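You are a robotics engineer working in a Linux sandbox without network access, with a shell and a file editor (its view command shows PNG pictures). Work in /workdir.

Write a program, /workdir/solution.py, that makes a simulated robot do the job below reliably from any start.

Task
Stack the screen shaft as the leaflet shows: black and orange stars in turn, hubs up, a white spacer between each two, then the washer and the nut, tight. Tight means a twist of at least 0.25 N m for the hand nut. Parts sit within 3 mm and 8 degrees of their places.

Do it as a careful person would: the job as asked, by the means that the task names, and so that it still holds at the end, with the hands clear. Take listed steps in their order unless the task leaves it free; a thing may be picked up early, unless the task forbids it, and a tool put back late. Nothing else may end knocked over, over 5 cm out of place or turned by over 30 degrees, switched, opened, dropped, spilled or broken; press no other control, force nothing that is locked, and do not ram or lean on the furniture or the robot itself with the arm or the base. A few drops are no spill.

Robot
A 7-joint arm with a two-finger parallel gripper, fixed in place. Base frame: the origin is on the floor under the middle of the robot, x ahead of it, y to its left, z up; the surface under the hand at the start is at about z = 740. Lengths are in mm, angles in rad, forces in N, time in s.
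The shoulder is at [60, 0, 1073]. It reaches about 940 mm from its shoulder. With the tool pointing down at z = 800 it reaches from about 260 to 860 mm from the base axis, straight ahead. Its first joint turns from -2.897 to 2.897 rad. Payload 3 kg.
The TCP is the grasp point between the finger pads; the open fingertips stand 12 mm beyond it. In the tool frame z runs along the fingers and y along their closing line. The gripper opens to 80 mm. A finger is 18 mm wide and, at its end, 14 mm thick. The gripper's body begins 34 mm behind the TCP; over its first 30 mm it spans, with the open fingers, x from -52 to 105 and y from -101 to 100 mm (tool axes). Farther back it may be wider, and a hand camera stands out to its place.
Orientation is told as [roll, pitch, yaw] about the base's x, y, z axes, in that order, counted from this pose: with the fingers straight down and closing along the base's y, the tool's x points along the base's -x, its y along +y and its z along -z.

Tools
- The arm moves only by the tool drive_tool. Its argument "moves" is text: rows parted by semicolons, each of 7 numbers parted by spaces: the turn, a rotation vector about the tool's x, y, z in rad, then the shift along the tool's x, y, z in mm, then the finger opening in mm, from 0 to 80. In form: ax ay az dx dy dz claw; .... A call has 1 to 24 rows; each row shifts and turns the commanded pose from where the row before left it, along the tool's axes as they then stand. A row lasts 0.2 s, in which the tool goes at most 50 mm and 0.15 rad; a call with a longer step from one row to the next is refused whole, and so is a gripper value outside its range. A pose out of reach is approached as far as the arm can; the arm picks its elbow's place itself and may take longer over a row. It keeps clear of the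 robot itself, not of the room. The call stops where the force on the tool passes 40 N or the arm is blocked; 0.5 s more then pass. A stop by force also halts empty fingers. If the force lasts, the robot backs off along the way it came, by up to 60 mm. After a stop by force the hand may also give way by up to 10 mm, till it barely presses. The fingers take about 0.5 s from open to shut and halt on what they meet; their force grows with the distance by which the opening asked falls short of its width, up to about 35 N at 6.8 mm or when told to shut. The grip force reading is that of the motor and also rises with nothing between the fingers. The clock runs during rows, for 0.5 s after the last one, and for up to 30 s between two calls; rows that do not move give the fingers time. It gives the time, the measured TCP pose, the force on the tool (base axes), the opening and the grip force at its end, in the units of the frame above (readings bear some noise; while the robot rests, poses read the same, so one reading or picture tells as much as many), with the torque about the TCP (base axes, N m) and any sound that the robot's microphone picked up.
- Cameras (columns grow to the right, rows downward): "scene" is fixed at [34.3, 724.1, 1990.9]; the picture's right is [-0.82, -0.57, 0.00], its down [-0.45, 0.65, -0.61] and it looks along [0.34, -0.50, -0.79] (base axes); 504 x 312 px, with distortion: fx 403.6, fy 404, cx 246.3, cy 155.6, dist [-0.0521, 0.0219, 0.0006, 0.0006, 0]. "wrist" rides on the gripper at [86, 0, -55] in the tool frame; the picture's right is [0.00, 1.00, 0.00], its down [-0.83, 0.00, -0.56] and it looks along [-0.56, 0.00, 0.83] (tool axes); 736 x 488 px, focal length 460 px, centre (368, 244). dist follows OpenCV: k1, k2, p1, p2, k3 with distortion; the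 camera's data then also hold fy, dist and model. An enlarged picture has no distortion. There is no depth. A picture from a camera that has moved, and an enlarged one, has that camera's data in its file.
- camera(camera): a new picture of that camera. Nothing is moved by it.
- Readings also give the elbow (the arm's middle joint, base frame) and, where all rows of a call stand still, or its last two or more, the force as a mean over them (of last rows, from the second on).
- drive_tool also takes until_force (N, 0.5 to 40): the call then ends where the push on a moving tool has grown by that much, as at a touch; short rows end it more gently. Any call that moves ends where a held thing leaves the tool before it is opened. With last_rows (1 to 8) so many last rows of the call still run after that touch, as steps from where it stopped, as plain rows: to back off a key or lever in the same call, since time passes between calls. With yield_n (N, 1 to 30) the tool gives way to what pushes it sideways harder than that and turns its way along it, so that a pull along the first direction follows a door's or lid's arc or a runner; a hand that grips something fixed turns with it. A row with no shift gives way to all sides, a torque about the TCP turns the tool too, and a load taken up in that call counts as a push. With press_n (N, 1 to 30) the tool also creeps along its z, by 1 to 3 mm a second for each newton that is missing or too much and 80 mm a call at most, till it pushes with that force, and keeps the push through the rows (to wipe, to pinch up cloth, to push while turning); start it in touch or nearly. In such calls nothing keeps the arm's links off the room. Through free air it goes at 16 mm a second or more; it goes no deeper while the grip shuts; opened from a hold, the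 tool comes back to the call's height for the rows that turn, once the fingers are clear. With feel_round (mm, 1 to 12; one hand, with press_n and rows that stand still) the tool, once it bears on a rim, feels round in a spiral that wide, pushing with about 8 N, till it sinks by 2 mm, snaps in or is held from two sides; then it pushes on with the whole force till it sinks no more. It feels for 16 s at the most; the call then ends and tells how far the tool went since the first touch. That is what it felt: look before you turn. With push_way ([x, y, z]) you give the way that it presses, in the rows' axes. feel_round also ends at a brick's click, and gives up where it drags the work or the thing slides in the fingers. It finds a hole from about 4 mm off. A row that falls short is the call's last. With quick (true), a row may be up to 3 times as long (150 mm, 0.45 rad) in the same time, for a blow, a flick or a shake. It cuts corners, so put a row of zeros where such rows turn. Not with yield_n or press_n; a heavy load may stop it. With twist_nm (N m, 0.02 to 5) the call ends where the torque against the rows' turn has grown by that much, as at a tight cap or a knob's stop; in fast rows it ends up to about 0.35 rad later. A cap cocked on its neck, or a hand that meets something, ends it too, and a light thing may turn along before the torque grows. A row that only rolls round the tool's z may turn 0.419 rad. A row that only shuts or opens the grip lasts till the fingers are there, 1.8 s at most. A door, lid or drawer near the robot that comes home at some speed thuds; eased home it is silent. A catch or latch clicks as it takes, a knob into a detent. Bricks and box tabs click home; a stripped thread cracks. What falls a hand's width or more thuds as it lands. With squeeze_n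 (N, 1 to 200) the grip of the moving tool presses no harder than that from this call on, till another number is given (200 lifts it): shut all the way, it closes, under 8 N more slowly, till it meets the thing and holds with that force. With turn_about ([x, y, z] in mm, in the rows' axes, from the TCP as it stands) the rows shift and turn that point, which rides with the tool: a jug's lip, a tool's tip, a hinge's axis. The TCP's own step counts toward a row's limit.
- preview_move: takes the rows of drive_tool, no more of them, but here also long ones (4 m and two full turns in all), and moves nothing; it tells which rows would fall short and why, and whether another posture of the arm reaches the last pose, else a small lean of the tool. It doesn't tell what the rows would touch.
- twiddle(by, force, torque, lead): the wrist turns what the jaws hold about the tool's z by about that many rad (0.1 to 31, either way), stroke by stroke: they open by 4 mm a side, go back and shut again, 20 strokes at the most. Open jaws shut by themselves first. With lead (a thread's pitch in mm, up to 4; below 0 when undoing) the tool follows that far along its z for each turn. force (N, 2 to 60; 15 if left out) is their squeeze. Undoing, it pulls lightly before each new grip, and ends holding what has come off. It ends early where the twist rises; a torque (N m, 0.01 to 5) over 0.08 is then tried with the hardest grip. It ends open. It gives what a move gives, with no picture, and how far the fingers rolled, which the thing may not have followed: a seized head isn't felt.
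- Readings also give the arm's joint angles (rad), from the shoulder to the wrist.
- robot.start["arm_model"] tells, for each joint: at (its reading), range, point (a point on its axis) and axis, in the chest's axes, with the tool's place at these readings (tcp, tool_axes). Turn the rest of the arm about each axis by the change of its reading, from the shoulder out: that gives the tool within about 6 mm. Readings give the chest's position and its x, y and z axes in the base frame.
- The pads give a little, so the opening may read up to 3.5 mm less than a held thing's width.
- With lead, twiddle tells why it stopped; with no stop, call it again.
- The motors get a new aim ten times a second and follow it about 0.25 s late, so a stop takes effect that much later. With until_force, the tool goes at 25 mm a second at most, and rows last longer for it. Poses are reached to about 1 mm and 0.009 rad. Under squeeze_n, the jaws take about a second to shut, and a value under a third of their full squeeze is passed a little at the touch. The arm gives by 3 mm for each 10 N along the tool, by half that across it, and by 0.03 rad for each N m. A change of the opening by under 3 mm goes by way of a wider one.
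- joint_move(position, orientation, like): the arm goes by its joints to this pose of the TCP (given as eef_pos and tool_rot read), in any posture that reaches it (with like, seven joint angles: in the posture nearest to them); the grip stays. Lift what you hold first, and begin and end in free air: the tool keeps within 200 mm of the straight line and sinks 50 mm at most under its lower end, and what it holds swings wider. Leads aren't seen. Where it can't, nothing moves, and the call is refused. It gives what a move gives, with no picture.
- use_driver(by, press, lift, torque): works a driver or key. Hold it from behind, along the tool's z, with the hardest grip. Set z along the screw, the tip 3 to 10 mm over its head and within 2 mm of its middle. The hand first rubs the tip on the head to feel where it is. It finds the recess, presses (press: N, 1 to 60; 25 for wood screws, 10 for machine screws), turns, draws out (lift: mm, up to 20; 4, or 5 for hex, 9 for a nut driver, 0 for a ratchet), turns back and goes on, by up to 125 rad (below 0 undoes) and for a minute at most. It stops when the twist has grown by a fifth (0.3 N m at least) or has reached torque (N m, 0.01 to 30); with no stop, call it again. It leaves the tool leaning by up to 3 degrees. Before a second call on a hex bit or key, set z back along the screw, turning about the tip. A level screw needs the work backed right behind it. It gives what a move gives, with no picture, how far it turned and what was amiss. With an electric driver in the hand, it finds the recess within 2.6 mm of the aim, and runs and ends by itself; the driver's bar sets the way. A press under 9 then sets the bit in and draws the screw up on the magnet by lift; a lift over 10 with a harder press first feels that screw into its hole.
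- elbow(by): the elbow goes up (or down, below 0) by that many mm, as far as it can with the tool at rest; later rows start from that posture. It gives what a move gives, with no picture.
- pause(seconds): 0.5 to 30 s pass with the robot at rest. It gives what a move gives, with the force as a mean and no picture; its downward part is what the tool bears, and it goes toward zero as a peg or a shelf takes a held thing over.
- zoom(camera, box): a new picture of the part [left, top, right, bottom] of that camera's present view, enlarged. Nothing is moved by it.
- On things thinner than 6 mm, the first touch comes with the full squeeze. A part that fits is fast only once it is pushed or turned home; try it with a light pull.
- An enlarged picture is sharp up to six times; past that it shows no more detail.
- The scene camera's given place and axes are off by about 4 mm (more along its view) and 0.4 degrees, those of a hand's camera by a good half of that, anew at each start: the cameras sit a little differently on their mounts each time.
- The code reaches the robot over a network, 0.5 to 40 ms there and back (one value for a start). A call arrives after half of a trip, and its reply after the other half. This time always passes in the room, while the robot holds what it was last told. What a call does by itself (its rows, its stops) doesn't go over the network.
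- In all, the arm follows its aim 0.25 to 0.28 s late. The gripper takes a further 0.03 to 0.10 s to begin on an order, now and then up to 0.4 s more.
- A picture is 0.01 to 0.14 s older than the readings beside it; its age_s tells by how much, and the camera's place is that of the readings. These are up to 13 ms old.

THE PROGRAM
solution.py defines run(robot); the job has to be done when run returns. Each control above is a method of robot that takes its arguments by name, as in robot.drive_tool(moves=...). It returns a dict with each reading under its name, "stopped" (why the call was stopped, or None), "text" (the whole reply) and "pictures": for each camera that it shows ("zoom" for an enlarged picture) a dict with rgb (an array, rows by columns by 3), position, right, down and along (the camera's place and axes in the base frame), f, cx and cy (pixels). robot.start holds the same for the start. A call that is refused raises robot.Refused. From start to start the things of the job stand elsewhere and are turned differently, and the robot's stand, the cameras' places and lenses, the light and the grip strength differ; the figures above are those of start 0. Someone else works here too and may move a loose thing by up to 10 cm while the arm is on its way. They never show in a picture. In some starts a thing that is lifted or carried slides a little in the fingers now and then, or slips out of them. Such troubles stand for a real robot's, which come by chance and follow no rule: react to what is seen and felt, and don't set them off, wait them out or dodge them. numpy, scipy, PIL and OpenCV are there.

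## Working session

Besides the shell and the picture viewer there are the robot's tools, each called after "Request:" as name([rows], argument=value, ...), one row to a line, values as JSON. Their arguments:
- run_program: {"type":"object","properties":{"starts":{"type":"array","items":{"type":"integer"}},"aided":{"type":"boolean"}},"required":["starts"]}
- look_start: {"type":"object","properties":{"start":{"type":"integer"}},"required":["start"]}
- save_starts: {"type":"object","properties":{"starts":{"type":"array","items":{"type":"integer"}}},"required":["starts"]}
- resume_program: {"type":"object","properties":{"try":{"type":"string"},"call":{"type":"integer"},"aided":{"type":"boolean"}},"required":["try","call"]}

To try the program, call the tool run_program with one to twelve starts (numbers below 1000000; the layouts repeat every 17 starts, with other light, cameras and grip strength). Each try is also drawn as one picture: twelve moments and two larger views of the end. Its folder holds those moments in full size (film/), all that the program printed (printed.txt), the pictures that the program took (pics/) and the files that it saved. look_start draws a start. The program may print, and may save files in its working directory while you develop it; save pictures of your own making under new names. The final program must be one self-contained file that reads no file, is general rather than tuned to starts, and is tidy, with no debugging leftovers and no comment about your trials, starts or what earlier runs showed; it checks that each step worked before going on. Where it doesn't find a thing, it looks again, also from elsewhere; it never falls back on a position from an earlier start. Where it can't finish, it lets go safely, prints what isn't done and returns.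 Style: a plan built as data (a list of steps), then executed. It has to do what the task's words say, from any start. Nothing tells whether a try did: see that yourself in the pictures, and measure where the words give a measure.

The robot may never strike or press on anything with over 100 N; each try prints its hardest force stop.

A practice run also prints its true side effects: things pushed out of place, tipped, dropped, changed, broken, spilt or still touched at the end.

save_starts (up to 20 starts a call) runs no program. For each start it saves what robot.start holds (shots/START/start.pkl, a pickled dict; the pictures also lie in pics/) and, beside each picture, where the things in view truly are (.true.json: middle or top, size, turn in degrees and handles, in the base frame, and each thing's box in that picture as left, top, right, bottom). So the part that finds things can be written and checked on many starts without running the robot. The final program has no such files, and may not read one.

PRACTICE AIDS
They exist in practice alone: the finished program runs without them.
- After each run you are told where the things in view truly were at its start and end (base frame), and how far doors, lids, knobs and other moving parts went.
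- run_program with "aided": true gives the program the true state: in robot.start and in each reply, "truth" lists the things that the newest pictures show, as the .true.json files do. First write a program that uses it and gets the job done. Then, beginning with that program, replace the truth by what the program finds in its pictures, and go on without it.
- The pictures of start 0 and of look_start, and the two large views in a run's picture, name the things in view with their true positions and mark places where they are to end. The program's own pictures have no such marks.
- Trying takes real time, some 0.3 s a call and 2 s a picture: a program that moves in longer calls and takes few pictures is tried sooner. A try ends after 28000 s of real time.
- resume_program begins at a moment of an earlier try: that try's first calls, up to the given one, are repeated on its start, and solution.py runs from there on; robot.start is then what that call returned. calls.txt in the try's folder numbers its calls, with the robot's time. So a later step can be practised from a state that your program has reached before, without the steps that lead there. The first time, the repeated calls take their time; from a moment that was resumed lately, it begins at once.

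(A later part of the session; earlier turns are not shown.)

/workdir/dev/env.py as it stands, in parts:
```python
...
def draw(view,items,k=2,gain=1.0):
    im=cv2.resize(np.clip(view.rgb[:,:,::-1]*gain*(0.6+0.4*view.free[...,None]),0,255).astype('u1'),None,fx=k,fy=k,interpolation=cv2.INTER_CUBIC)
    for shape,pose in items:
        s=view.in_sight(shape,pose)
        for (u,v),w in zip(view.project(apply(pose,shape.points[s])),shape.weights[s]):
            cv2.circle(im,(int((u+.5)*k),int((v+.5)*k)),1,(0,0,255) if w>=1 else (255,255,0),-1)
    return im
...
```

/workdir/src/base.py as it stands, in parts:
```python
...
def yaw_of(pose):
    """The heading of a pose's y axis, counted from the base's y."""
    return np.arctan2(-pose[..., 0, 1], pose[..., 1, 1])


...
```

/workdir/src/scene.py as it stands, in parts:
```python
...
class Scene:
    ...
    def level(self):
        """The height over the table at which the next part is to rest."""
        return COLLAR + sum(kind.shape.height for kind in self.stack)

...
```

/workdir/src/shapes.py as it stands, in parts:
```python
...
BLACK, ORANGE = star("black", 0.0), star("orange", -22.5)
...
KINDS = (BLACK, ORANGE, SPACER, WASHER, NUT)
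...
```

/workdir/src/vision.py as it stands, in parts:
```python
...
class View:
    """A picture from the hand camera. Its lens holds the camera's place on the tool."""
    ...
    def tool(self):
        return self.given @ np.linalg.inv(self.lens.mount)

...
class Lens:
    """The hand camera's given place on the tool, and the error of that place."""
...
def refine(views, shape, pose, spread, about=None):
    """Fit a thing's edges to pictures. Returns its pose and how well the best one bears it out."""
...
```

```bash
cd /workdir; cat src/arm.py src/job.py dev/x_run.py
```

```text
# ---------------------------------------------------------------- moving

class Trouble(Exception):
    """A step cannot be finished."""


class Arm:
    """The robot's controls, in terms of poses."""

    def __init__(self, robot):
        self.robot, self.chain = robot, Chain(robot.start)
        self.claw, self.lens = OPEN, Lens()
        self.note(robot.start, settled=True)

    def note(self, reply, settled=False):
        """Take in a reply. Returns whether its call ran to the end."""
        turn = Rotation.from_euler("xyz", reply["tool_rot"]).as_matrix() @ DOWN
        self.pose, self.joints = frame(turn, reply["eef_pos"]), np.array(reply["joint angles"])
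        self.reply, self.opening = reply, reply["grip_width"]
        ended = not reply["stopped"] and "out of reach" not in reply["text"]
        if settled or not ended:
            self.aim = self.pose
        self.log()  #DBG
        return ended

    def log(self):  #DBG
        r=self.reply; x=[l for l in r['text'].split('\n') if not l.startswith(('time','eef_pos','tool_rot','wrist_force','ft_torque','grip_','joint','elbow','chest','mean force','stops so','stopped'))]  #DBG
        if VERBOSE or x or (r['stopped'] and 'as was asked' not in r['stopped']): print('   t',r['time'],r['eef_pos'],r['tool_rot'],'F',r['wrist_force'],'T',r['ft_torque'],'w',r['grip_width'],r['stopped'],x)  #DBG

    def drive(self, rows, **options):
        text = "; ".join(" ".join(f"{v:.5f}" for v in (*row, self.claw)) for row in rows)
        return self.note(self.robot.drive_tool(moves=text, **options))

    def glide(self, goal, step=45.0, rest=2, **options):
        """Go straight to a pose. Returns whether nothing stopped the tool."""
        error = pose_error(self.aim, goal)
        count = int(max(1000 * np.linalg.norm(error[:3]) / step, np.linalg.norm(error[3:]) / 0.14)) + 1
        poses = between(self.aim, goal, np.linspace(0, 1, count + 1)[:, None])
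        steps = np.linalg.inv(poses[:-1]) @ poses[1:]
        rows = np.c_[Rotation.from_matrix(steps[:, :3, :3]).as_rotvec(), steps[:, :3, 3]]
        rows = np.vstack([rows, np.zeros((rest, 6))])
        self.aim = goal
        return all(self.drive(rows[k:k + 24], **options) for k in range(0, len(rows), 24))

    def rise_to(self, z):
        return self.aim[2, 3] > z - 1 or self.glide(shifted(self.aim, (z - self.aim[2, 3]) * UP))

    def swing_to(self, pose, joints):
        """Go by the joints to a pose in free air."""
        angles = Rotation.from_matrix(pose[:3, :3] @ DOWN).as_euler("xyz")
        try:
            reply = self.robot.joint_move(position=pose[:3, 3].tolist(), orientation=angles.tolist(),
                                          like=joints.tolist())
        except self.robot.Refused as refusal:
            print('   refused', refusal)  #DBG
            return False
        self.aim = pose
        return self.note(reply)

    def jaws(self, opening):
        self.claw = min(opening, OPEN)
        self.drive(np.zeros((1, 6)))

    def holds(self, kind):
        return self.claw == 0 and kind.width - 5 < self.opening < kind.width + 8

    def look(self):
        picture = self.robot.camera(camera="wrist")["pictures"]["wrist"]
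        self.lens.note(self.pose, picture)
        return View(picture, self.lens, self.opening)
# ---------------------------------------------------------------- the job

STACK = (BLACK, SPACER, ORANGE, SPACER, BLACK, SPACER, ORANGE, SPACER, BLACK, WASHER, NUT)
LOOKOUTS = (  # sets of tool poses to look from: bearing, distance from the shoulder, height, lean
    [(bearing, 415, 530, 0.2) for bearing in (0, -0.62, 0.62)],
    [(bearing, 640, 400, 0.3) for bearing in (0.8, 0.3, -0.3, -0.8)],
    [(bearing, 400, 420, 0.6) for bearing in (-1.1, -0.35, 0.35, 1.1)],
)
TRIES = 6


class Job:
    def __init__(self, robot):
        self.arm, self.scene = Arm(robot), Scene()
        self.overview = []  # the latest pictures of the whole table

    # -- getting about

    def planner(self, part):
        return Planner(self.arm.chain, self.scene, part)

    def rise(self):
        self.arm.rise_to(self.scene.table + CRUISE)

    def travel(self, pose, joints=None):
        """Go over everything to a pose at the cruising height or above. Returns whether it came."""
        self.rise()
        if joints is None:
            joints = self.arm.chain.postures(pose[None], 0)[2]
            if not len(joints):
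                return False
        return self.arm.swing_to(pose, np.ravel(joints))

    def lookouts(self, poses):
        """Pictures from a set of lookouts."""
        shoulder, views = self.arm.chain.shoulder, []
        for bearing, distance, height, lean in poses:
            place = np.r_[shoulder[:2] + polar(distance, bearing), self.scene.table + height]
            if self.travel(tool_pose(place, bearing, lean)):
                views.append(self.arm.look())
        return views

    def look_at(self, point, turn, lean, distance):
        """A picture of a point from above, the tool turned against its bearing; None out of reach."""
        pose = tool_pose((0, 0, 0), yaw_towards(point - self.arm.chain.shoulder) + turn, lean)
        camera = pose @ self.arm.lens.mount
        pose = shifted(pose, point - distance * camera[:3, 2] - camera[:3, 3])
        pose[2, 3] = max(pose[2, 3], self.scene.table + CRUISE)
        return self.arm.look() if self.travel(pose) else None

    # -- finding the things

    def missing(self):
        """The kinds of which fewer parts are known than the stack still needs."""
        needed, known = STACK[len(self.scene.stack):], [part.kind for part in self.scene.loose]
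        return [kind for kind in KINDS if known.count(kind) < needed.count(kind)]

    def survey(self):
        """Find the stand, the leaflet and the parts, and with them the camera's error."""
        scene, views, stand = self.scene, [], None
        for poses in LOOKOUTS:
            views += self.lookouts(poses)
            stand = find_stand(views, scene.table) if stand is None else stand
            scene.leaflet = find_leaflet(views, scene.table)
            if stand is not None and scene.leaflet is not None:
                break
        if stand is None:
            raise Trouble("the shaft was not found")
        scene.stand, self.overview = stand, views
        for view in views:
            scene.note(view)
        close = [self.look_at(stand[:3, 3] + 150 * UP, turn, 0.15, 300) for turn in (1.4, 0, -1.4)]
        views = views + [view for view in close if view]
        things = [(STAND, stand, (COLLAR, SQUARE_TOP))]
        things += [(part.kind.shape, part.pose, (part.kind.shape.height,)) for part in scene.loose]
        stand, *poses = calibrate(self.arm.lens, views, things)
        scene.stand = refine(views, STAND, stand, level(0, 0.05))[0]
        for part, pose in zip(scene.loose, poses):
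            part.pose = pose
        print('stand',scene.stand[:3,3].round(2),np.degrees(yaw_of(scene.stand)).round(2),'lens',self.arm.lens.error[:3,3].round(1),' '.join('%s %.2f'%(p.kind.name[:2],p.support) for p in scene.loose))  #DBG
        if self.missing():
            self.search_table(LOOKOUTS[1:])

    def search_table(self, sets=LOOKOUTS):
        """Look over the table until every part that is still needed is known."""
        for poses in sets:
            for view in self.lookouts(poses):
                self.scene.note(view, kinds=self.missing())
            if not self.missing():
                return
        raise Trouble("not found: " + ", ".join(kind.name for kind in self.missing()))

    def still_there(self, part):
        """Look at a part from near by and correct its pose. If it is gone, forget it."""
        view = self.arm.look()
        pose, support = refine([view], part.kind.shape, part.pose, level(3, 0.1 * (part.kind.period > 0)))
        if support < 0.7:
            pose, support = fit_lying(view, part.kind, part.pose, 12)
        print('   look',part.kind.name,(pose[:2,3]-part.place[:2]).round(1),round(support,2))  #DBG
        if support > SURE - 0.1:
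            part.pose = pose
            return True
        self.scene.loose.remove(part)
        x, y = part.place[:2]
        near = (x - 200, x + 200, y - 200, y + 200)
        self.scene.note(view, near, [part.kind])
        if part.kind in self.missing():
            self.arm.glide(shifted(self.arm.aim, (self.scene.table + CRUISE - self.arm.aim[2, 3]) * UP))
            self.scene.note(self.arm.look(), near, [part.kind])
        return False

    # -- handling a part

    def pick(self, part, grip):
        """Grip a lying part. Returns its pose in the tool frame; None if that failed."""
        arm, kind = self.arm, part.kind
        top, end = grip.poses
        hold = np.linalg.inv(part.pose) @ end
        if not self.travel(top, grip.first_joints):
            return None
        arm.claw = kind.width + GAP
        for height in (130, 40):
            before = part.pose
            if not arm.glide(shifted(end, height * UP)) or not self.still_there(part):
                return None
            turn = wrap(yaw_of(part.pose) - yaw_of(before), kind.period) if kind.period else 0
            part.pose = shifted(before @ upright(0, 0, 0, turn), part.place - before[:3, 3])
            end = part.pose @ hold
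            if np.linalg.norm(end[:3, 3] - grip.poses[1, :3, 3]) > 8 or abs(turn) > 0.1:
                return None
        arm.glide(shifted(end, (kind.shape.height + 2 - kind.shoulder) * UP), rest=0)
        arm.glide(end, until_force=5)
        if arm.pose[2, 3] > end[2, 3] + 3:
            return None
        arm.jaws(0)
        grasp = np.linalg.inv(arm.pose) @ part.pose
        grasp[1, 3] = 0
        if not arm.holds(kind):
            arm.jaws(kind.width + GAP)
            return None
        print('   gripped, joints off',(arm.joints-grip.last_joints).round(2))  #DBG
        self.scene.loose.remove(part)
        return grasp

    def carry(self, kind, grasp, poses):
        """Carry the held part along poses. Returns its pose in the tool frame; None if it is lost."""
        for pose in poses:
            if not self.arm.glide(pose, rest=2 * (pose is poses[-1])) and self.arm.holds(kind):
                raise Trouble(f"the arm was stopped while it carried the {kind.name}")
            if not self.arm.holds(kind):
                break
        return self.regard(kind, grasp)

    def regard(self, kind, grasp):
        """The present pose of a held part in the tool frame; None if it is no longer held."""
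        if not self.arm.holds(kind):
            print(f"The {kind.name} slipped from the fingers.")
            self.arm.jaws(OPEN)
            return None
        seen, support = fit_held(self.arm.look(), kind, grasp)
        d=pose_error(grasp,seen); print('   held',kind.name,(1000*d[:3]).round(1),np.degrees(d[3:]).round(1),round(support,2),self.arm.opening)  #DBG
        return seen if support > 0.4 else grasp

    def free_spots(self, part):
        """Places on the open table, clear of the other things, where a part is easy to grip."""
        scene, shoulder = self.scene, self.arm.chain.shoulder
        spots = np.array([np.r_[shoulder[:2] + polar(distance, bearing), scene.table]
                          for distance in range(380, 730, 48) for bearing in np.arange(-1.2, 1.21, 0.08)])
        rings = spots[:, None] + np.c_[circle(300, 24), np.zeros(24)]
        green, shown = (np.max([look_up(mask(view), view.project(rings)) for view in self.overview], 0)
                        for mask in (lambda view: view.colours["table"], lambda view: view.free))
        clear = [np.linalg.norm(spots - other.place, axis=1) - other.kind.shape.radius - part.kind.shape.radius - 45
                 for other in scene.loose if other is not part]
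        way, axis = unit(spots - shoulder)[:, :2], scene.stand[:2, 3] - shoulder[:2]
        forearm = np.minimum(unit(way) @ axis, np.linalg.norm((spots - shoulder)[:, :2], axis=1))
        clear += [scene.from_leaflet(spots) - 140,
                  np.linalg.norm(unit(way) * forearm[:, None] - axis, axis=1) - 215]
        spots = spots[(np.min(clear, 0) > 0) & (green.sum(1) > 0.8 * shown.sum(1)) & (shown.mean(1) > 0.6)]
        return spots[np.argsort(np.linalg.norm(spots - part.place, axis=1))[:80:2]]

    def is_handy(self, part):
        if part.handy is None:
            full = copy(self.scene)
            full.stack = STACK[:-1]
            part.handy = Planner(self.arm.chain, full, part).plain_grip() is not None
        return part.handy

    def shift(self, part, grip, way):
        """Move a part along a way to another spot on the table."""
        arm, kind = self.arm, part.kind
        spot = way.poses[-1] @ np.linalg.inv(grip.poses[-1]) @ part.pose
        grasp = self.pick(part, grip)
        if grasp is not None:
            grasp = self.carry(kind, grasp, list(way.poses[:-1]))
        if grasp is not None:
            end = spot @ np.linalg.inv(grasp)
            arm.glide(shifted(end, 10 * UP), rest=0)
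            arm.glide(shifted(end, -3 * UP), until_force=3)
            print('   set down, joints off',(arm.joints-way.last_joints).round(2))  #DBG
            arm.jaws(kind.width + GAP)
            self.scene.loose.append(Part(kind, spot))

    def bring_out(self, parts):
        """Move one of some awkward parts, or else a part that is in their way, to the open table."""
        neighbours = [other for other in self.scene.loose if other not in parts
                      and any(np.linalg.norm(other.place - part.place) < 200 for part in parts)]
        for group in (parts, neighbours):
            options = [(self.planner(part).any_grip(), part) for part in group]
            for grip, part in sorted((o for o in options if o[0]), key=lambda o: o[0].cost):
                way = self.planner(part).to_table(grip, self.free_spots(part))
                print('  bring out',part.kind.name,part.place[:2].round(),grip.dbg,'\n     ',way and way.dbg)  #DBG
                if way:
                    return self.shift(part, grip, way)
        raise Trouble(f"the arm cannot get at the {parts[0].kind.name}")

    def gather(self):
        """Bring out the parts that lie too far off, or that the growing stack would shut in."""
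        for _ in range(3 * TRIES):
            if self.missing():
                self.search_table()
            awkward = [part for part in self.scene.loose if not self.is_handy(part)]
            if not awkward:
                return
            self.bring_out(awkward)

    def fetch(self, kind):
        """Hold a part of a kind just over the shaft's end. Returns its pose in the tool frame."""
        for _ in range(2 * TRIES):
            if kind in self.missing():
                self.search_table()
            parts = [part for part in self.scene.loose if part.kind is kind]
            for part in sorted(parts, key=lambda part: -part.support):
                grip = self.planner(part).plain_grip()
                way = grip and self.planner(part).to_shaft(grip)
                if way:
                    break
            else:
                self.bring_out(parts)
                continue
            print('  fetch',part.kind.name,part.place[:2].round(),grip.dbg,'\n     ',way.dbg)  #DBG
            over = way.poses[-1] @ np.linalg.inv(grip.poses[-1]) @ part.pose
            grasp = self.pick(part, grip)
            if grasp is not None:
                grasp = self.carry(kind, grasp, list(way.poses))
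            if grasp is not None:
                print('   over, joints off',(self.arm.joints-way.last_joints).round(2))  #DBG
                self.arm.glide(shifted(over, (8 - HOVER) * UP) @ np.linalg.inv(grasp))
                return grasp
        raise Trouble(f"the {kind.name} could not be brought to the shaft")

    # -- on the shaft

    def lower(self, grasp, height):
        """Lower a held part down the shaft to a height. Returns how far short of it it stopped."""
        arm = self.arm
        goal = shifted(arm.aim, (self.scene.table + height - (arm.aim @ grasp)[2, 3]) * UP)
        arm.glide(goal, until_force=5)
        print('   lower',((arm.pose@grasp)[:3,3]-self.scene.stand[:3,3]).round(1),height,arm.reply['wrist_force'])  #DBG
        return arm.pose[2, 3] - goal[2, 3]

    def is_seated(self, kind):
        """Whether a picture shows a part of a kind at the top of the stack."""
        view, seat = self.arm.look(), self.scene.on_shaft(self.scene.level)
        pose = search(view, kind.shape, seat, np.array([1, 1, 4, 0, 0, 0.05]), 600)
        pose, support = refine([view], kind.shape, pose, np.array([1, 1, 4, 0.01, 0.01, 0.05 * (kind.period > 0)]))
        print('   seat',kind.name,(pose[:3,3]-seat[:3,3]).round(1),round(support,2),round(shows_face(view,kind,pose),2))  #DBG
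        return support > 0.4 and abs(pose[2, 3] - seat[2, 3]) < 4

    def stack(self, kind):
        """Thread a part on the shaft, as far down as the hand can follow it, and let it settle."""
        arm, scene = self.arm, self.scene
        for _ in range(TRIES):
            grasp = self.fetch(kind)
            under_tool = (arm.aim[2, 3] - (arm.aim @ grasp)[2, 3])
            height = max(scene.level, STUD_TOP - PALM + 4 - under_tool)
            if self.lower(grasp, height) > 2.5:
                raise Trouble('did not go on')
            arm.jaws(kind.width + GAP)
            arm.rise_to(scene.table + STUD_TOP + 60)
            if self.is_seated(kind):
                scene.stack.append(kind)
                return
            raise Trouble('not seated')
VERBOSE=False
import pickle,time,os
def save(job,name):
    sc=job.scene
    pickle.dump(dict(stand=sc.stand,leaflet=sc.leaflet,loose=[(p.kind.name,p.pose,p.support) for p in sc.loose],stack=[k.name for k in sc.stack],
      mounts=job.arm.lens.mounts,mount=job.arm.lens.mount,error=job.arm.lens.error,aim=job.arm.aim,claw=job.arm.claw),open(name+'.pkl','wb'))
def run(robot):
    job=Job(robot)
    steps=[('survey',job.survey),('gather',job.gather)]+[(k.name,lambda k=k:job.stack(k)) for k in STACK[:-1]]
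    for i,(n,f) in enumerate(steps):
        t=time.time(); f(); print('==',n,'t',job.arm.reply['time'],'real %.0f'%(time.time()-t)); save(job,'state%02d'%i)
```

```bash
cd /workdir; cat src/kin.py src/scene.py
```

```text
# ---------------------------------------------------------------- the arm's shape

def row_of_balls(a, b, radius, gap=22.0):
    """Balls (x, y, z, r) that cover a rounded rod from a to b."""
    a, b = np.array(a, float), np.array(b, float)
    count = int(np.linalg.norm(b - a) / gap) + 2
    return np.c_[np.linspace(a, b, count), np.full(count, radius)]


def hand_balls():
    """The gripper's body and the hand camera, in the tool frame."""
    rods = [((x, -86, z), (x, 86, z), 19) for x in (-14, 14) for z in (-51, -78, -105)]
    rods += [((-36, -30, -56), (-36, 30, -56), 18), ((30, 0, -85), (90, 0, -75), 14),
             ((92, -6, -64), (92, 6, -64), 26), ((0, 0, -115), (0, 0, -150), 50),
             ((0, -50, -128), (0, -62, -128), 30)]
    return np.vstack([row_of_balls(*rod) for rod in rods])


def finger_balls(opening):
    """The two fingers, in the tool frame."""
    rods = [((x, side * (opening / 2 + 7), 5), (x, side * (opening / 2 + 16), -30), 7)
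            for x in (-3, 3) for side in (-1, 1)]
    return np.vstack([row_of_balls(*rod, gap=12) for rod in rods])


ELBOW_STEP = np.array([-0.2, 0, 0.35, 0, -0.1, 0, 0])


class Chain:
    """Kinematics of the arm for many postures at once, and balls that cover its links."""

    def __init__(self, start):
        model = start["arm_model"]
        chest, axes = np.array(start["chest position"]), np.array(start["chest axes"]).T
        self.at = np.array(model["at"])
        self.low, self.high = np.array(model["range"]).T
        self.points = np.array(model["point"]) @ axes.T + chest
        self.axes = unit(np.array(model["axis"]) @ axes.T)
        self.tool = frame(axes @ np.array(model["tool_axes"]).T, axes @ model["tcp"] + chest)
        self.shoulder = self.points[1]
        self.balls = self._cover_links()

    def _cover_links(self):
        elbow, wrist, head = self.points[3], self.points[5], self.points[6]
        bend, fore, side, down = self.axes[3:]
        hand = hand_balls()
        hand[:, :3] = apply(self.tool, hand[:, :3])
        rods = {
            2: [(self.shoulder, elbow, 75)],
            3: [(elbow - 60 * bend, elbow + 60 * bend, 66), (elbow, wrist - 290 * fore, 66)],
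            4: [(wrist - 290 * fore, wrist - 200 * fore, 60), (wrist - 200 * fore, wrist, 52),
                (wrist - 200 * fore + 25 * side, wrist + 78 * side, 52),
                (wrist, wrist + 78 * side, 54)],
            5: [(wrist, head - 107 * down, 54), (head - 145 * down, head - 60 * down, 49)],
        }
        balls = {k: np.vstack([row_of_balls(*rod, gap=30) for rod in v]) for k, v in rods.items()}
        balls[6] = hand
        return balls

    def links(self, q):
        """How each link has moved from the model's posture: postures x 7 x 4 x 4."""
        out = np.zeros((len(q), 7, 4, 4))
        moved = np.eye(4)
        for j in range(7):
            turn = rotation(np.outer(q[:, j] - self.at[j], self.axes[j]))
            moved = out[:, j] = moved @ frame(turn, self.points[j] - turn @ self.points[j])
        return out

    def follow(self, q, goal, steps=4):
        """Joints that reach the goal poses with the least motion, and whether they do."""
        for _ in range(steps):
            links = self.links(q)
            tool = links[:, 6] @ self.tool
            axes = np.einsum("njab,jb->nja", links[..., :3, :3], self.axes)
            points = np.einsum("njab,jb->nja", links[..., :3, :3], self.points) + links[..., :3, 3]
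            jac = np.concatenate([np.cross(axes, tool[:, None, :3, 3] - points) / 1000, axes], 2)
            normal = np.einsum("nja,njb->nab", jac, jac) + 2e-5 * np.eye(6)
            step = (jac @ np.linalg.solve(normal, pose_error(tool, goal)[..., None]))[..., 0]
            step /= np.maximum(1, np.abs(step).max(1, keepdims=True) / 0.35)
            q = q + step
        error = pose_error(self.links(q)[:, 6] @ self.tool, goal)
        return q, (np.abs(error[:, :3]).max(1) < 0.001) & (np.abs(error[:, 3:]).max(1) < 0.01)

    def postures(self, goal, swings):
        """Joints that reach goal poses: the goal's number, the elbow's swing and the joints."""
        q = np.tile(self.at, (len(goal), 1))
        q[:, 0] = np.arctan2(goal[:, 1, 3], goal[:, 0, 3] - self.shoulder[0])
        q[:, 1], q[:, 2], q[:, 4] = 0.4, 0, 0
        twist = yaw_of(goal) - yaw_of(self.links(q)[:, 6] @ self.tool)
        middle = (self.low[6] + self.high[6]) / 2
        q[:, 6] = middle + wrap(q[:, 6] + twist * np.sign(self.axes[6, 2]) - middle)
        q, fits = self.follow(q, goal, 14)
        number, q = np.flatnonzero(fits), q[fits]
        found = [(number, np.zeros(len(q)), q)]
        for side in (-1, 1):
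            swung = q
            for k in range(1, swings + 1):
                swung, fits = self.follow(swung + side * ELBOW_STEP, goal[number], 4)
                found.append((number[fits], np.full(fits.sum(), k), swung[fits]))
        return [np.concatenate(column) for column in zip(*found)]

    def slack(self, q):
        """The distance of each posture from the nearest joint stop."""
        return np.minimum(q - self.low, self.high - q).min(1)

    def cover(self, q):
        """Centres (postures x balls x 3) and radii of the balls."""
        links = self.links(q)
        centres = [apply(links[:, k], b[:, :3]) for k, b in self.balls.items()]
        return np.concatenate(centres, 1), np.concatenate([b[:, 3] for b in self.balls.values()])
# ---------------------------------------------------------------- the room, and ways through it

@dataclass(eq=False)
class Part:
    kind: Kind
    pose: np.ndarray
    support: float = 1.0  # how well a picture bore it out
    handy: bool = None    # whether it can be gripped upright, however high the stack grows

    @property
    def place(self):
        return self.pose[:3, 3]

    @property
    def top(self):
        return apply(self.pose, self.kind.shape.points)[:, 2].max()


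class Scene:
    """What is known of the table and the things on it."""

    def __init__(self):
        self.stand = upright(0.0, 0.0, TABLE)
        self.leaflet = None
        self.loose = []
        self.stack = []

    @property
    def table(self):
        return self.stand[2, 3]

    @property
    def level(self):
        """The height over the table at which the next part is to rest."""
        return COLLAR + sum(kind.shape.height for kind in self.stack)

    @property
    def girth(self):
        return BLACK.shape.radius if self.stack else 42.0

    def on_shaft(self, height, turn=0.0):
        return self.stand @ upright(0, 0, height, turn)

    def from_post(self, points, place, radius, height):
        beside = np.linalg.norm(points[..., :2] - place[:2], axis=-1) - radius
        return np.hypot(np.maximum(beside, 0), np.maximum(points[..., 2] - self.table - height, 0))

    def from_plate(self, points):
        return np.linalg.norm(np.maximum(np.abs(apply(np.linalg.inv(self.stand), points)) - PLATE, 0), axis=-1)

    def from_leaflet(self, points):
        if self.leaflet is None:
            return np.full(points.shape[:-1], np.inf)
        local = apply(np.linalg.inv(self.leaflet), points)
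        slopes = (LEAFLET_TOP - LEAFLET_FOOT, LEAFLET_TOP - (LEAFLET_DEPTH, 0))
        normals = unit(np.array([(-slopes[0][1], slopes[0][0]), (0, 1), (slopes[1][1], -slopes[1][0])]))
        outside = ((local[..., ::2] - LEAFLET_TOP) @ normals.T).max(-1)
        return np.hypot(np.maximum(outside, 0), np.maximum(np.abs(local[..., 1]) - LEAFLET_WIDTH / 2, 0))

    def is_open(self, place):
        """Whether a place lies clear of the stand's pedestal and of the leaflet."""
        return (np.linalg.norm(place[:2] - self.stand[:2, 3]) > 45
                and self.from_leaflet(place[None])[0] > 8)

    def note(self, view, area=WORKSPACE, kinds=KINDS):
        """Add the lying parts that a picture shows, if they are not known yet."""
        for kind in kinds:
            for pose in spots_like(view, kind, self.table, area):
                place = pose[:3, 3]
                near = [part for part in self.loose if np.linalg.norm(part.place - place) < 30]
                if self.is_open(place) and all(part.support < 0.75 for part in near):
                    pose, support = fit_lying(view, kind, pose)
                    if support > max([SURE] + [part.support for part in near]):
                        self.loose = [part for part in self.loose if part not in near]
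                        self.loose.append(Part(kind, pose, support))

    def room(self, centres, radii, parts=()):
        """How clear sets of balls stand of the fixed things, or of parts: 1 is ample, 0 a touch."""
        axis = self.stand[:3, 3]
        gaps = [(self.from_post(centres, part.place, part.kind.shape.radius, part.top - self.table), 8)
                for part in parts]
        gaps = gaps or [(self.from_leaflet(centres), 30), (self.from_plate(centres), 8),
                        (self.from_post(centres, axis, 6, STUD_TOP), 25),
                        (self.from_post(centres, axis, 15, SQUARE_TOP), 30),
                        (self.from_post(centres, axis, self.girth, self.level), 15)]
        return np.min([((gap - radii) / ample).min(-1) for gap, ample in gaps], 0)


@dataclass
class Route:
    """Tool poses to pass in straight lines, the arm's joints at both ends, and a cost."""
    poses: np.ndarray
    first_joints: np.ndarray
    last_joints: np.ndarray
    cost: float
    dbg: str = ''  #DBG


class Planner:
    """Finds routes for handling a part on which the whole arm keeps clear of the other things."""

    def __init__(self, chain, scene, part):
        self.chain, self.scene, self.part = chain, scene, part
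        self.others = [other for other in scene.loose if other is not part]

    def room(self, q, poses, extra):
        """How clear the arm stands, with some more balls in the tool frame."""
        centres, radii = self.chain.cover(q)
        heights = centres[..., 2] - radii - self.scene.table
        rooms = [heights.min(1) / 6]
        for limit, parts in ((LEAFLET_TOP[1] + 40, ()), (50, self.others)):
            low = heights.min(0) < limit
            rooms.append(self.scene.room(np.concatenate([centres[:, low], apply(poses, extra[:, :3])], 1),
                                         np.r_[radii[low], extra[:, 3]], parts))
        return np.min(rooms, 0)

    @staticmethod
    def risk(room, slack):
        risk = 6 * np.maximum(0, 1 - room) + 4 * np.maximum(0, 0.35 - slack)
        return np.where((room > LEAST_ROOM) & (slack > 0.06), risk, np.inf)

    def trace(self, q, ways, extra):
        """Follow chains of poses from postures. Returns the last joints and the risks on the way."""
        room, slack = np.full(len(q), np.inf), np.full(len(q), np.inf)
        for start, end in zip(ways.swapaxes(0, 1), ways.swapaxes(0, 1)[1:]):
            count = int(np.abs(pose_error(start, end) * (30, 30, 30, 5, 5, 5)).max()) + 1
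            for share in np.arange(1, count + 1) / count:
                poses = between(start, end, share)
                q, fits = self.chain.follow(q, poses, 3)
                room = np.minimum(room, self.room(q, poses, extra))
                slack = np.minimum(slack, np.where(fits, self.chain.slack(q), 0))
        self.dbg=room,slack  #DBG
        return q, self.risk(room, slack)

    def grip(self, leans, swings):
        """The best way straight down from the cruising height to a grip; None if there is none."""
        goals, costs = grips(self.part, leans)
        number, swing, q = self.chain.postures(goals, swings)
        if not len(q):
            return None
        fingers, ends = finger_balls(self.part.kind.width + GAP), goals[number]
        turned = np.abs(q[:, 6] - (self.chain.low[6] + self.chain.high[6]) / 2)
        costs = costs[number] + 0.12 * swing + 0.05 * turned
        at_end = self.risk(self.room(q, ends, fingers), self.chain.slack(q))
        order, best = np.argsort(costs + at_end), None
        for few in (order[:30], order[30:400]):
            if not len(few) or (costs + at_end)[few[0]] >= (best.cost - 0.1 if best else np.inf):
                break
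            tops = shifted(ends[few], np.outer(self.scene.table + CRUISE - ends[few, 2, 3], UP))
            ways = np.stack([ends[few], tops], 1)
            at_top, risks = self.trace(q[few], ways, fingers)
            totals = costs[few] + np.maximum(risks, at_end[few])
            k = totals.argmin()
            if totals[k] < (best.cost if best else np.inf):
                best = Route(ways[k, ::-1], at_top[k], q[few[k]], totals[k])
                best.dbg='room %.2f slack %.2f swing %d cost %.2f yaw %.2f lean %.2f q %s'%(self.dbg[0][k],self.dbg[1][k],swing[few][k],totals[k],yaw_of(ways[k,0]),np.arcsin(ways[k,0,2,0]),q[few[k]].round(2))  #DBG
        return best

    def plain_grip(self):
        """A good way to a grip with which the part can go on the shaft, or None."""
        for leans in [GRIP_LEANS[:1]] + [GRIP_LEANS[1:5]] * (self.part.kind not in (WASHER, NUT)):
            route = self.grip(leans, 3)
            if route and route.cost < 1.5:
                return route
        return None

    def any_grip(self):
        return self.grip(GRIP_LEANS, 8)

    def carry(self, grip, ways, costs):
        """The best of some chains of poses for the part, once it is gripped; None if none will do."""
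        kind, start = self.part.kind, grip.poses[-1]
        grasp = np.linalg.inv(start) @ self.part.pose
        ways = np.array(ways) @ np.linalg.inv(grasp)
        load = np.c_[apply(grasp, np.c_[circle(2 * kind.shape.radius - 16, 16), np.full(16, 8)]), np.full(16, 8)]
        lifted = self.chain.follow(np.tile(grip.last_joints, (len(ways), 1)), shifted(start, LIFT * UP))[0]
        ways = np.concatenate([np.tile(shifted(start, LIFT * UP), (len(ways), 1, 1, 1)), ways], 1)
        q, risks = self.trace(lifted, ways, np.vstack([finger_balls(kind.width), load]))
        lengths = np.linalg.norm(np.diff(ways[:, :, :3, 3], axis=1), axis=2).sum(1)
        totals = costs + risks + 0.002 * lengths + 0.15 * np.abs(q[:, 6] - lifted[:, 6])
        k = totals.argmin()
        dbg='carry room %.2f slack %.2f cost %.2f '%(self.dbg[0][k],self.dbg[1][k],totals[k])+str(ways[k,:,:3,3].round().tolist())  #DBG
        return Route(ways[k], lifted[k], q[k], totals[k], dbg) if np.isfinite(totals[k]) else None

    def to_table(self, grip, spots):
        """The best way, as low as may be, to one of some spots on the table."""
        pose, shoulder = self.part.pose, self.chain.shoulder
        ways, costs = [], []
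        for spot in spots:
            turn = yaw_towards(spot - shoulder) - yaw_towards(self.part.place - shoulder)
            end = upright(*spot, yaw_of(pose) + turn)
            for height in CARRY_HEIGHTS:
                ways.append([shifted(p, h * UP) for p, h in ((pose, height), (end, height), (end, LIFT), (end, 0))])
                costs.append(0.008 * height + 0.002 * np.linalg.norm(spot - self.scene.stand[:3, 3]))
        return self.carry(grip, ways, np.array(costs)) if ways else None

    def to_shaft(self, grip):
        """The best way low over the table, up beside the shaft and over its end."""
        pose, kind, scene = self.part.pose, self.part.kind, self.scene
        ways, costs = [], []
        for over in scene.on_shaft(STUD_TOP + HOVER, np.arange(0, 2 * np.pi, kind.period or np.pi / 3)):
            for aside in circle(2 * (scene.girth + 140), 8):
                beside = shifted(over, np.r_[aside, 0])
                for height in CARRY_HEIGHTS:
                    foot = shifted(beside, (height - STUD_TOP - HOVER) * UP)
                    ways.append([shifted(pose, height * UP), foot, beside, over])
                    costs.append(0.008 * height)
        return self.carry(grip, ways, np.array(costs))


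def grips(part, leans):
    """Tool poses that hold a lying part from the side, and a cost for each."""
    kind = part.kind
    turn, lean, short = np.array([(t, *way) for t in np.arange(36) * np.pi / 18 for way in leans]).T
    lowest = FINGERTIP * np.cos(lean) + FINGER_WIDTH / 2 * np.abs(np.sin(lean))
    places = np.c_[short[:, None] * polar(1, turn), kind.shoulder + 2 + lowest]
    costs = 1.5 * np.abs(lean) + 0.4 * (lean != 0) + 0.05 * short
    if kind is NUT:  # the pads are to lie against two lobes each
        costs += 2.0 * (np.abs(wrap(turn, kind.period)) > 0.01)
    return part.pose @ tool_pose(places, turn, lean), costs
```

```bash
cd /workdir; ls runs/011_start0 runs/011_start0/pics; cat runs/011_start0/printed.txt | cut -c1-220 | tail -40; cat dev/env.py
```

```text
runs/011_start0:
calls.txt
film
film.png
pics
printed.txt
solution.py
state00.pkl
state01.pkl
state02.pkl
state03.pkl

runs/011_start0/pics:
000_scene.json
000_scene.png
000_wrist.json
000_wrist.png
002_wrist.json
002_wrist.png
004_wrist.json
004_wrist.png
007_wrist.json
007_wrist.png
010_wrist.json
010_wrist.png
012_wrist.json
012_wrist.png
015_wrist.json
015_wrist.png
019_wrist.json
019_wrist.png
021_wrist.json
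021_wrist.png
031_wrist.json
031_wrist.png
040_wrist.json
040_wrist.png
042_wrist.json
042_wrist.png
052_wrist.json
052_wrist.png
060_wrist.json
060_wrist.png
063_wrist.json
063_wrist.png
074_wrist.json
074_wrist.png
080_wrist.json
080_wrist.png
085_wrist.json
085_wrist.png
087_wrist.json
087_wrist.png
098_wrist.json
098_wrist.png
103_wrist.json
103_wrist.png
108_wrist.json
108_wrist.png
110_wrist.json
110_wrist.png
121_wrist.json
121_wrist.png
   look black star [0.8 0. ] 0.59
   gripped, joints off [-0.    0.    0.   -0.01 -0.01  0.01  0.02]
   held black star [ 2.2  0.4 -1.9] [-0.3  1.1 -0.9] 0.77 45.3
   over, joints off [ 0.02  0.   -0.02 -0.    0.    0.   -0.  ]
   lower [ -0.2  -0.3 188.9] 188.88806882757808 [0.0, 1.3, -1.0]
   t 111.3 [590.8, -50.8, 953.3] [-0.004, -0.016, -0.005] F [-0.1, -0.2, 0.3] T [-0.01, 0.03, 0.0] w 63.2 None ['heard: thud']
   seat black star [-0.2  0.6  3. ] 0.74 0.7
== black star t 112.8 real 27
  fetch spacer [ 363. -367.] room 7.69 slack 0.55 swing 0 cost 0.00 yaw -0.11 lean -0.00 q [-0.86  0.48 -0.02  2.43  0.03  0.23 -0.8 ] 
      carry room 1.04 slack 0.41 cost 1.73 [[363.0, -367.0, 804.0], [363.0, -367.0, 804.0], [445.0, -195.0, 804.0], [445.0, -195.0, 1022.0], [590.0, -50.0, 1022.0]]
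   look spacer [-1. -0.] 0.99
   look spacer [ 0.5 -0.3] 0.88
   gripped, joints off [-0.01  0.    0.01 -0.   -0.01  0.   -0.  ]
   held spacer [ 0.2  0.4 -0.7] [-0.2 -0.   0.1] 0.89 42.9
   over, joints off [ 0.04  0.   -0.04 -0.01 -0.    0.    0.  ]
   lower [  0.4  -0.6 201.4] 200.22055064886592 [0.1, -0.4, -0.3]
   seat spacer [0.1 0.4 0.6] 0.66 0.54
== spacer t 140.4 real 27
  fetch orange star [534. 319.] room 7.41 slack 0.89 swing 0 cost 0.00 yaw 1.30 lean 0.00 q [ 0.61  0.6  -0.02  2.1   0.03  0.43 -0.73] 
      carry room 1.00 slack 0.82 cost 1.66 [[534.0, 319.0, 816.0], [534.0, 319.0, 816.0], [590.0, 156.0, 816.0], [590.0, 156.0, 1034.0], [590.0, -50.0, 1034.0]]
   look orange star [-0.5 -0.4] 0.87
   look orange star [0.3 0.9] 0.64
   gripped, joints off [-0.11 -0.    0.1   0.01 -0.14 -0.01  0.11]
   held orange star [ 1.7  0.6 -1.6] [-0.3  0.8 -1.2] 0.7 44.5
   over, joints off [-0.18 -0.    0.18  0.   -0.   -0.    0.  ]
   lower [ -0.2  -0.5 194.1] 189.34458306107103 [-1.3, -0.2, -1.4]
Traceback (most recent call last):
  File "solution.py", line 1272, in run
    t=time.time(); f(); print('==',n,'t',job.arm.reply['time'],'real %.0f'%(time.time()-t)); save(job,'state%02d'%i)
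                   ~^^
  File "solution.py", line 1270, in <lambda>
    steps=[('survey',job.survey),('gather',job.gather)]+[(k.name,lambda k=k:job.stack(k)) for k in STACK[:-1]]
                                                                            ~~~~~~~~~^^^
  File "solution.py", line 1253, in stack
    raise Trouble('did not go on')
<run_path>.Trouble: did not go on
import pickle,time,sys,glob
for f in ['head','base','shapes','kin','vision','scene']: exec(compile(open(f'/workdir/src/{f}.py').read(),f,'exec'))
np.set_printoptions(precision=2,suppress=True,linewidth=200)
def pose_of(r): return frame(Rotation.from_euler('xyz',r['tool_rot']).as_matrix()@DOWN,r['eef_pos'])
def draw(view,items,k=2,gain=1.0):
    im=cv2.resize(np.clip(view.rgb[:,:,::-1]*gain*(0.6+0.4*view.free[...,None]),0,255).astype('u1'),None,fx=k,fy=k,interpolation=cv2.INTER_CUBIC)
    for shape,pose in items:
        s=view.in_sight(shape,pose)
        for (u,v),w in zip(view.project(apply(pose,shape.points[s])),shape.weights[s]):
            cv2.circle(im,(int((u+.5)*k),int((v+.5)*k)),1,(0,0,255) if w>=1 else (255,255,0),-1)
    return im
def kind_of(t):
    n=t['name']
    if 'screen star' in n: return BLACK if max(t['size'])<128 else ORANGE
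    return {'star spacer':SPACER,'end washer':WASHER,'hand nut':NUT}.get(n)
import json
ST=[(590,-50),(590,0),(590,-100),(640,-50),(690,0),(590,50),(590,-100),(640,-100),(640,-50),(640,-50),(690,0),(690,50),(590,100),(640,0),(640,0),(690,50),(590,0)]
LF=[(816,-10,0),(788,-88,-2),(818,-57,1),(871,-62,1),(923,-18,-1),(825,49,0),(820,-56,-1),(837,-187,-8),(842,0,-1),(872,-43,-1.6),(916,-3,0),(894,-55,-8),(822,92,-1.5),(855,-97,4),(860,-25,0),(873,-38,-8),(759,-117,2)]
def true_scene(s):
    st=pickle.load(open(f'/workdir/shots/{s}/start.pkl','rb')); sc=Scene()
    T=json.load(open(f'/workdir/shots/{s}/pics/000_scene.true.json'))['things']
    sc.loose=[Part(kind_of(t),upright(*t['centre'][:2],740,np.radians(t['yaw']))) for t in T if kind_of(t)]
    sc.stand=upright(*ST[s],740); sc.leaflet=upright(*LF[s][:2],740,np.radians(LF[s][2]))
    return st,sc
```

```bash
cd /workdir; cat > dev/t_shape.py <<'E'
exec(open('/workdir/dev/env.py').read())
from PIL import Image
def load(run,n,lens,opening=80):
    j=json.load(open(f'/workdir/runs/{run}/pics/{n:03d}_wrist.json'))
    j['rgb']=np.array(Image.open(f'/workdir/runs/{run}/pics/{n:03d}_wrist.png').convert('RGB'))
    return View(j,lens,opening)
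def lens_of(run,k=0):
    s=pickle.load(open(f'/workdir/runs/{run}/state{k:02d}.pkl','rb')); l=Lens(); l.mounts,l.mount,l.error=s['mounts'],s['mount'],s['error']; return l,s
KN={k.name:k for k in KINDS}
if __name__=='__main__':
    lens,s=lens_of('011_start0',1)
    print(json.load(open('/workdir/runs/011_start0/pics/063_wrist.json')))
    for n,p,sup in s['loose']: print(n,p[:3,3],np.degrees(yaw_of(p)),sup)
    ims=[]
    for n,kind,xy in ((63,BLACK,None),(110,ORANGE,(534,319))):
        v=load('011_start0',n,lens,63)
        c=[(np.linalg.norm(p[:2,3]-v.tool[:2,3]),p) for nm,p,_ in s['loose'] if nm==kind.name]
        p=min(c,key=lambda t:t[0])[1]
        p,sup=refine([v],kind.shape,p,level(3,.1)); print(sup,p[:3,3])
        ims.append(draw(v,[(kind.shape,p)],2,1.5))
    cv2.imwrite('/workdir/dev/v1.png',ims[0]);cv2.imwrite('/workdir/dev/v2.png',ims[1])
E
python dev/t_shape.py
```

```text
{'position': [410.4, -433.6, 860.2], 'right': [0.0077, 1.0, 0.0022], 'down': [0.8286, -0.0076, 0.5598], 'along': [0.5598, -0.0026, -0.8287], 'f': 459.7, 'cx': 368.0, 'cy': 244.0, 'age_s': 0.029}
black star [501.16 128.58 739.6 ] 17.025886172237968 0.855737030506134
black star [711.19 180.98 739.6 ] -40.09152016137737 0.8888893723487854
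black star [ 493.76 -433.88  739.6 ] 0.08780425635154902 0.9153890609741211
orange star [ 514.04 -229.78  739.6 ] 7.358658090249498 0.9414464831352234
orange star [534.42 318.56 739.6 ] 14.4086530363805 0.9551910758018494
spacer [ 786.66 -428.05  739.6 ] -30.639038000313803 0.9905499219894409
spacer [ 657.98 -348.93  739.6 ] 33.21626028375943 0.9910091161727905
spacer [ 666.61 -203.4   739.6 ] 46.41753340093319 0.9912266731262207
nut [763.43 312.57 739.6 ] -24.340739630147755 0.9555420875549316
washer [ 330.12 -558.16  739.6 ] -58.36069655048758 1.0
spacer [ 363.28 -366.97  739.6 ] -6.2810378929688095 1.0
0.38698887825012207 [ 494.21 -434.02  739.6 ]
0.6417262554168701 [534.27 319.11 739.6 ]
```

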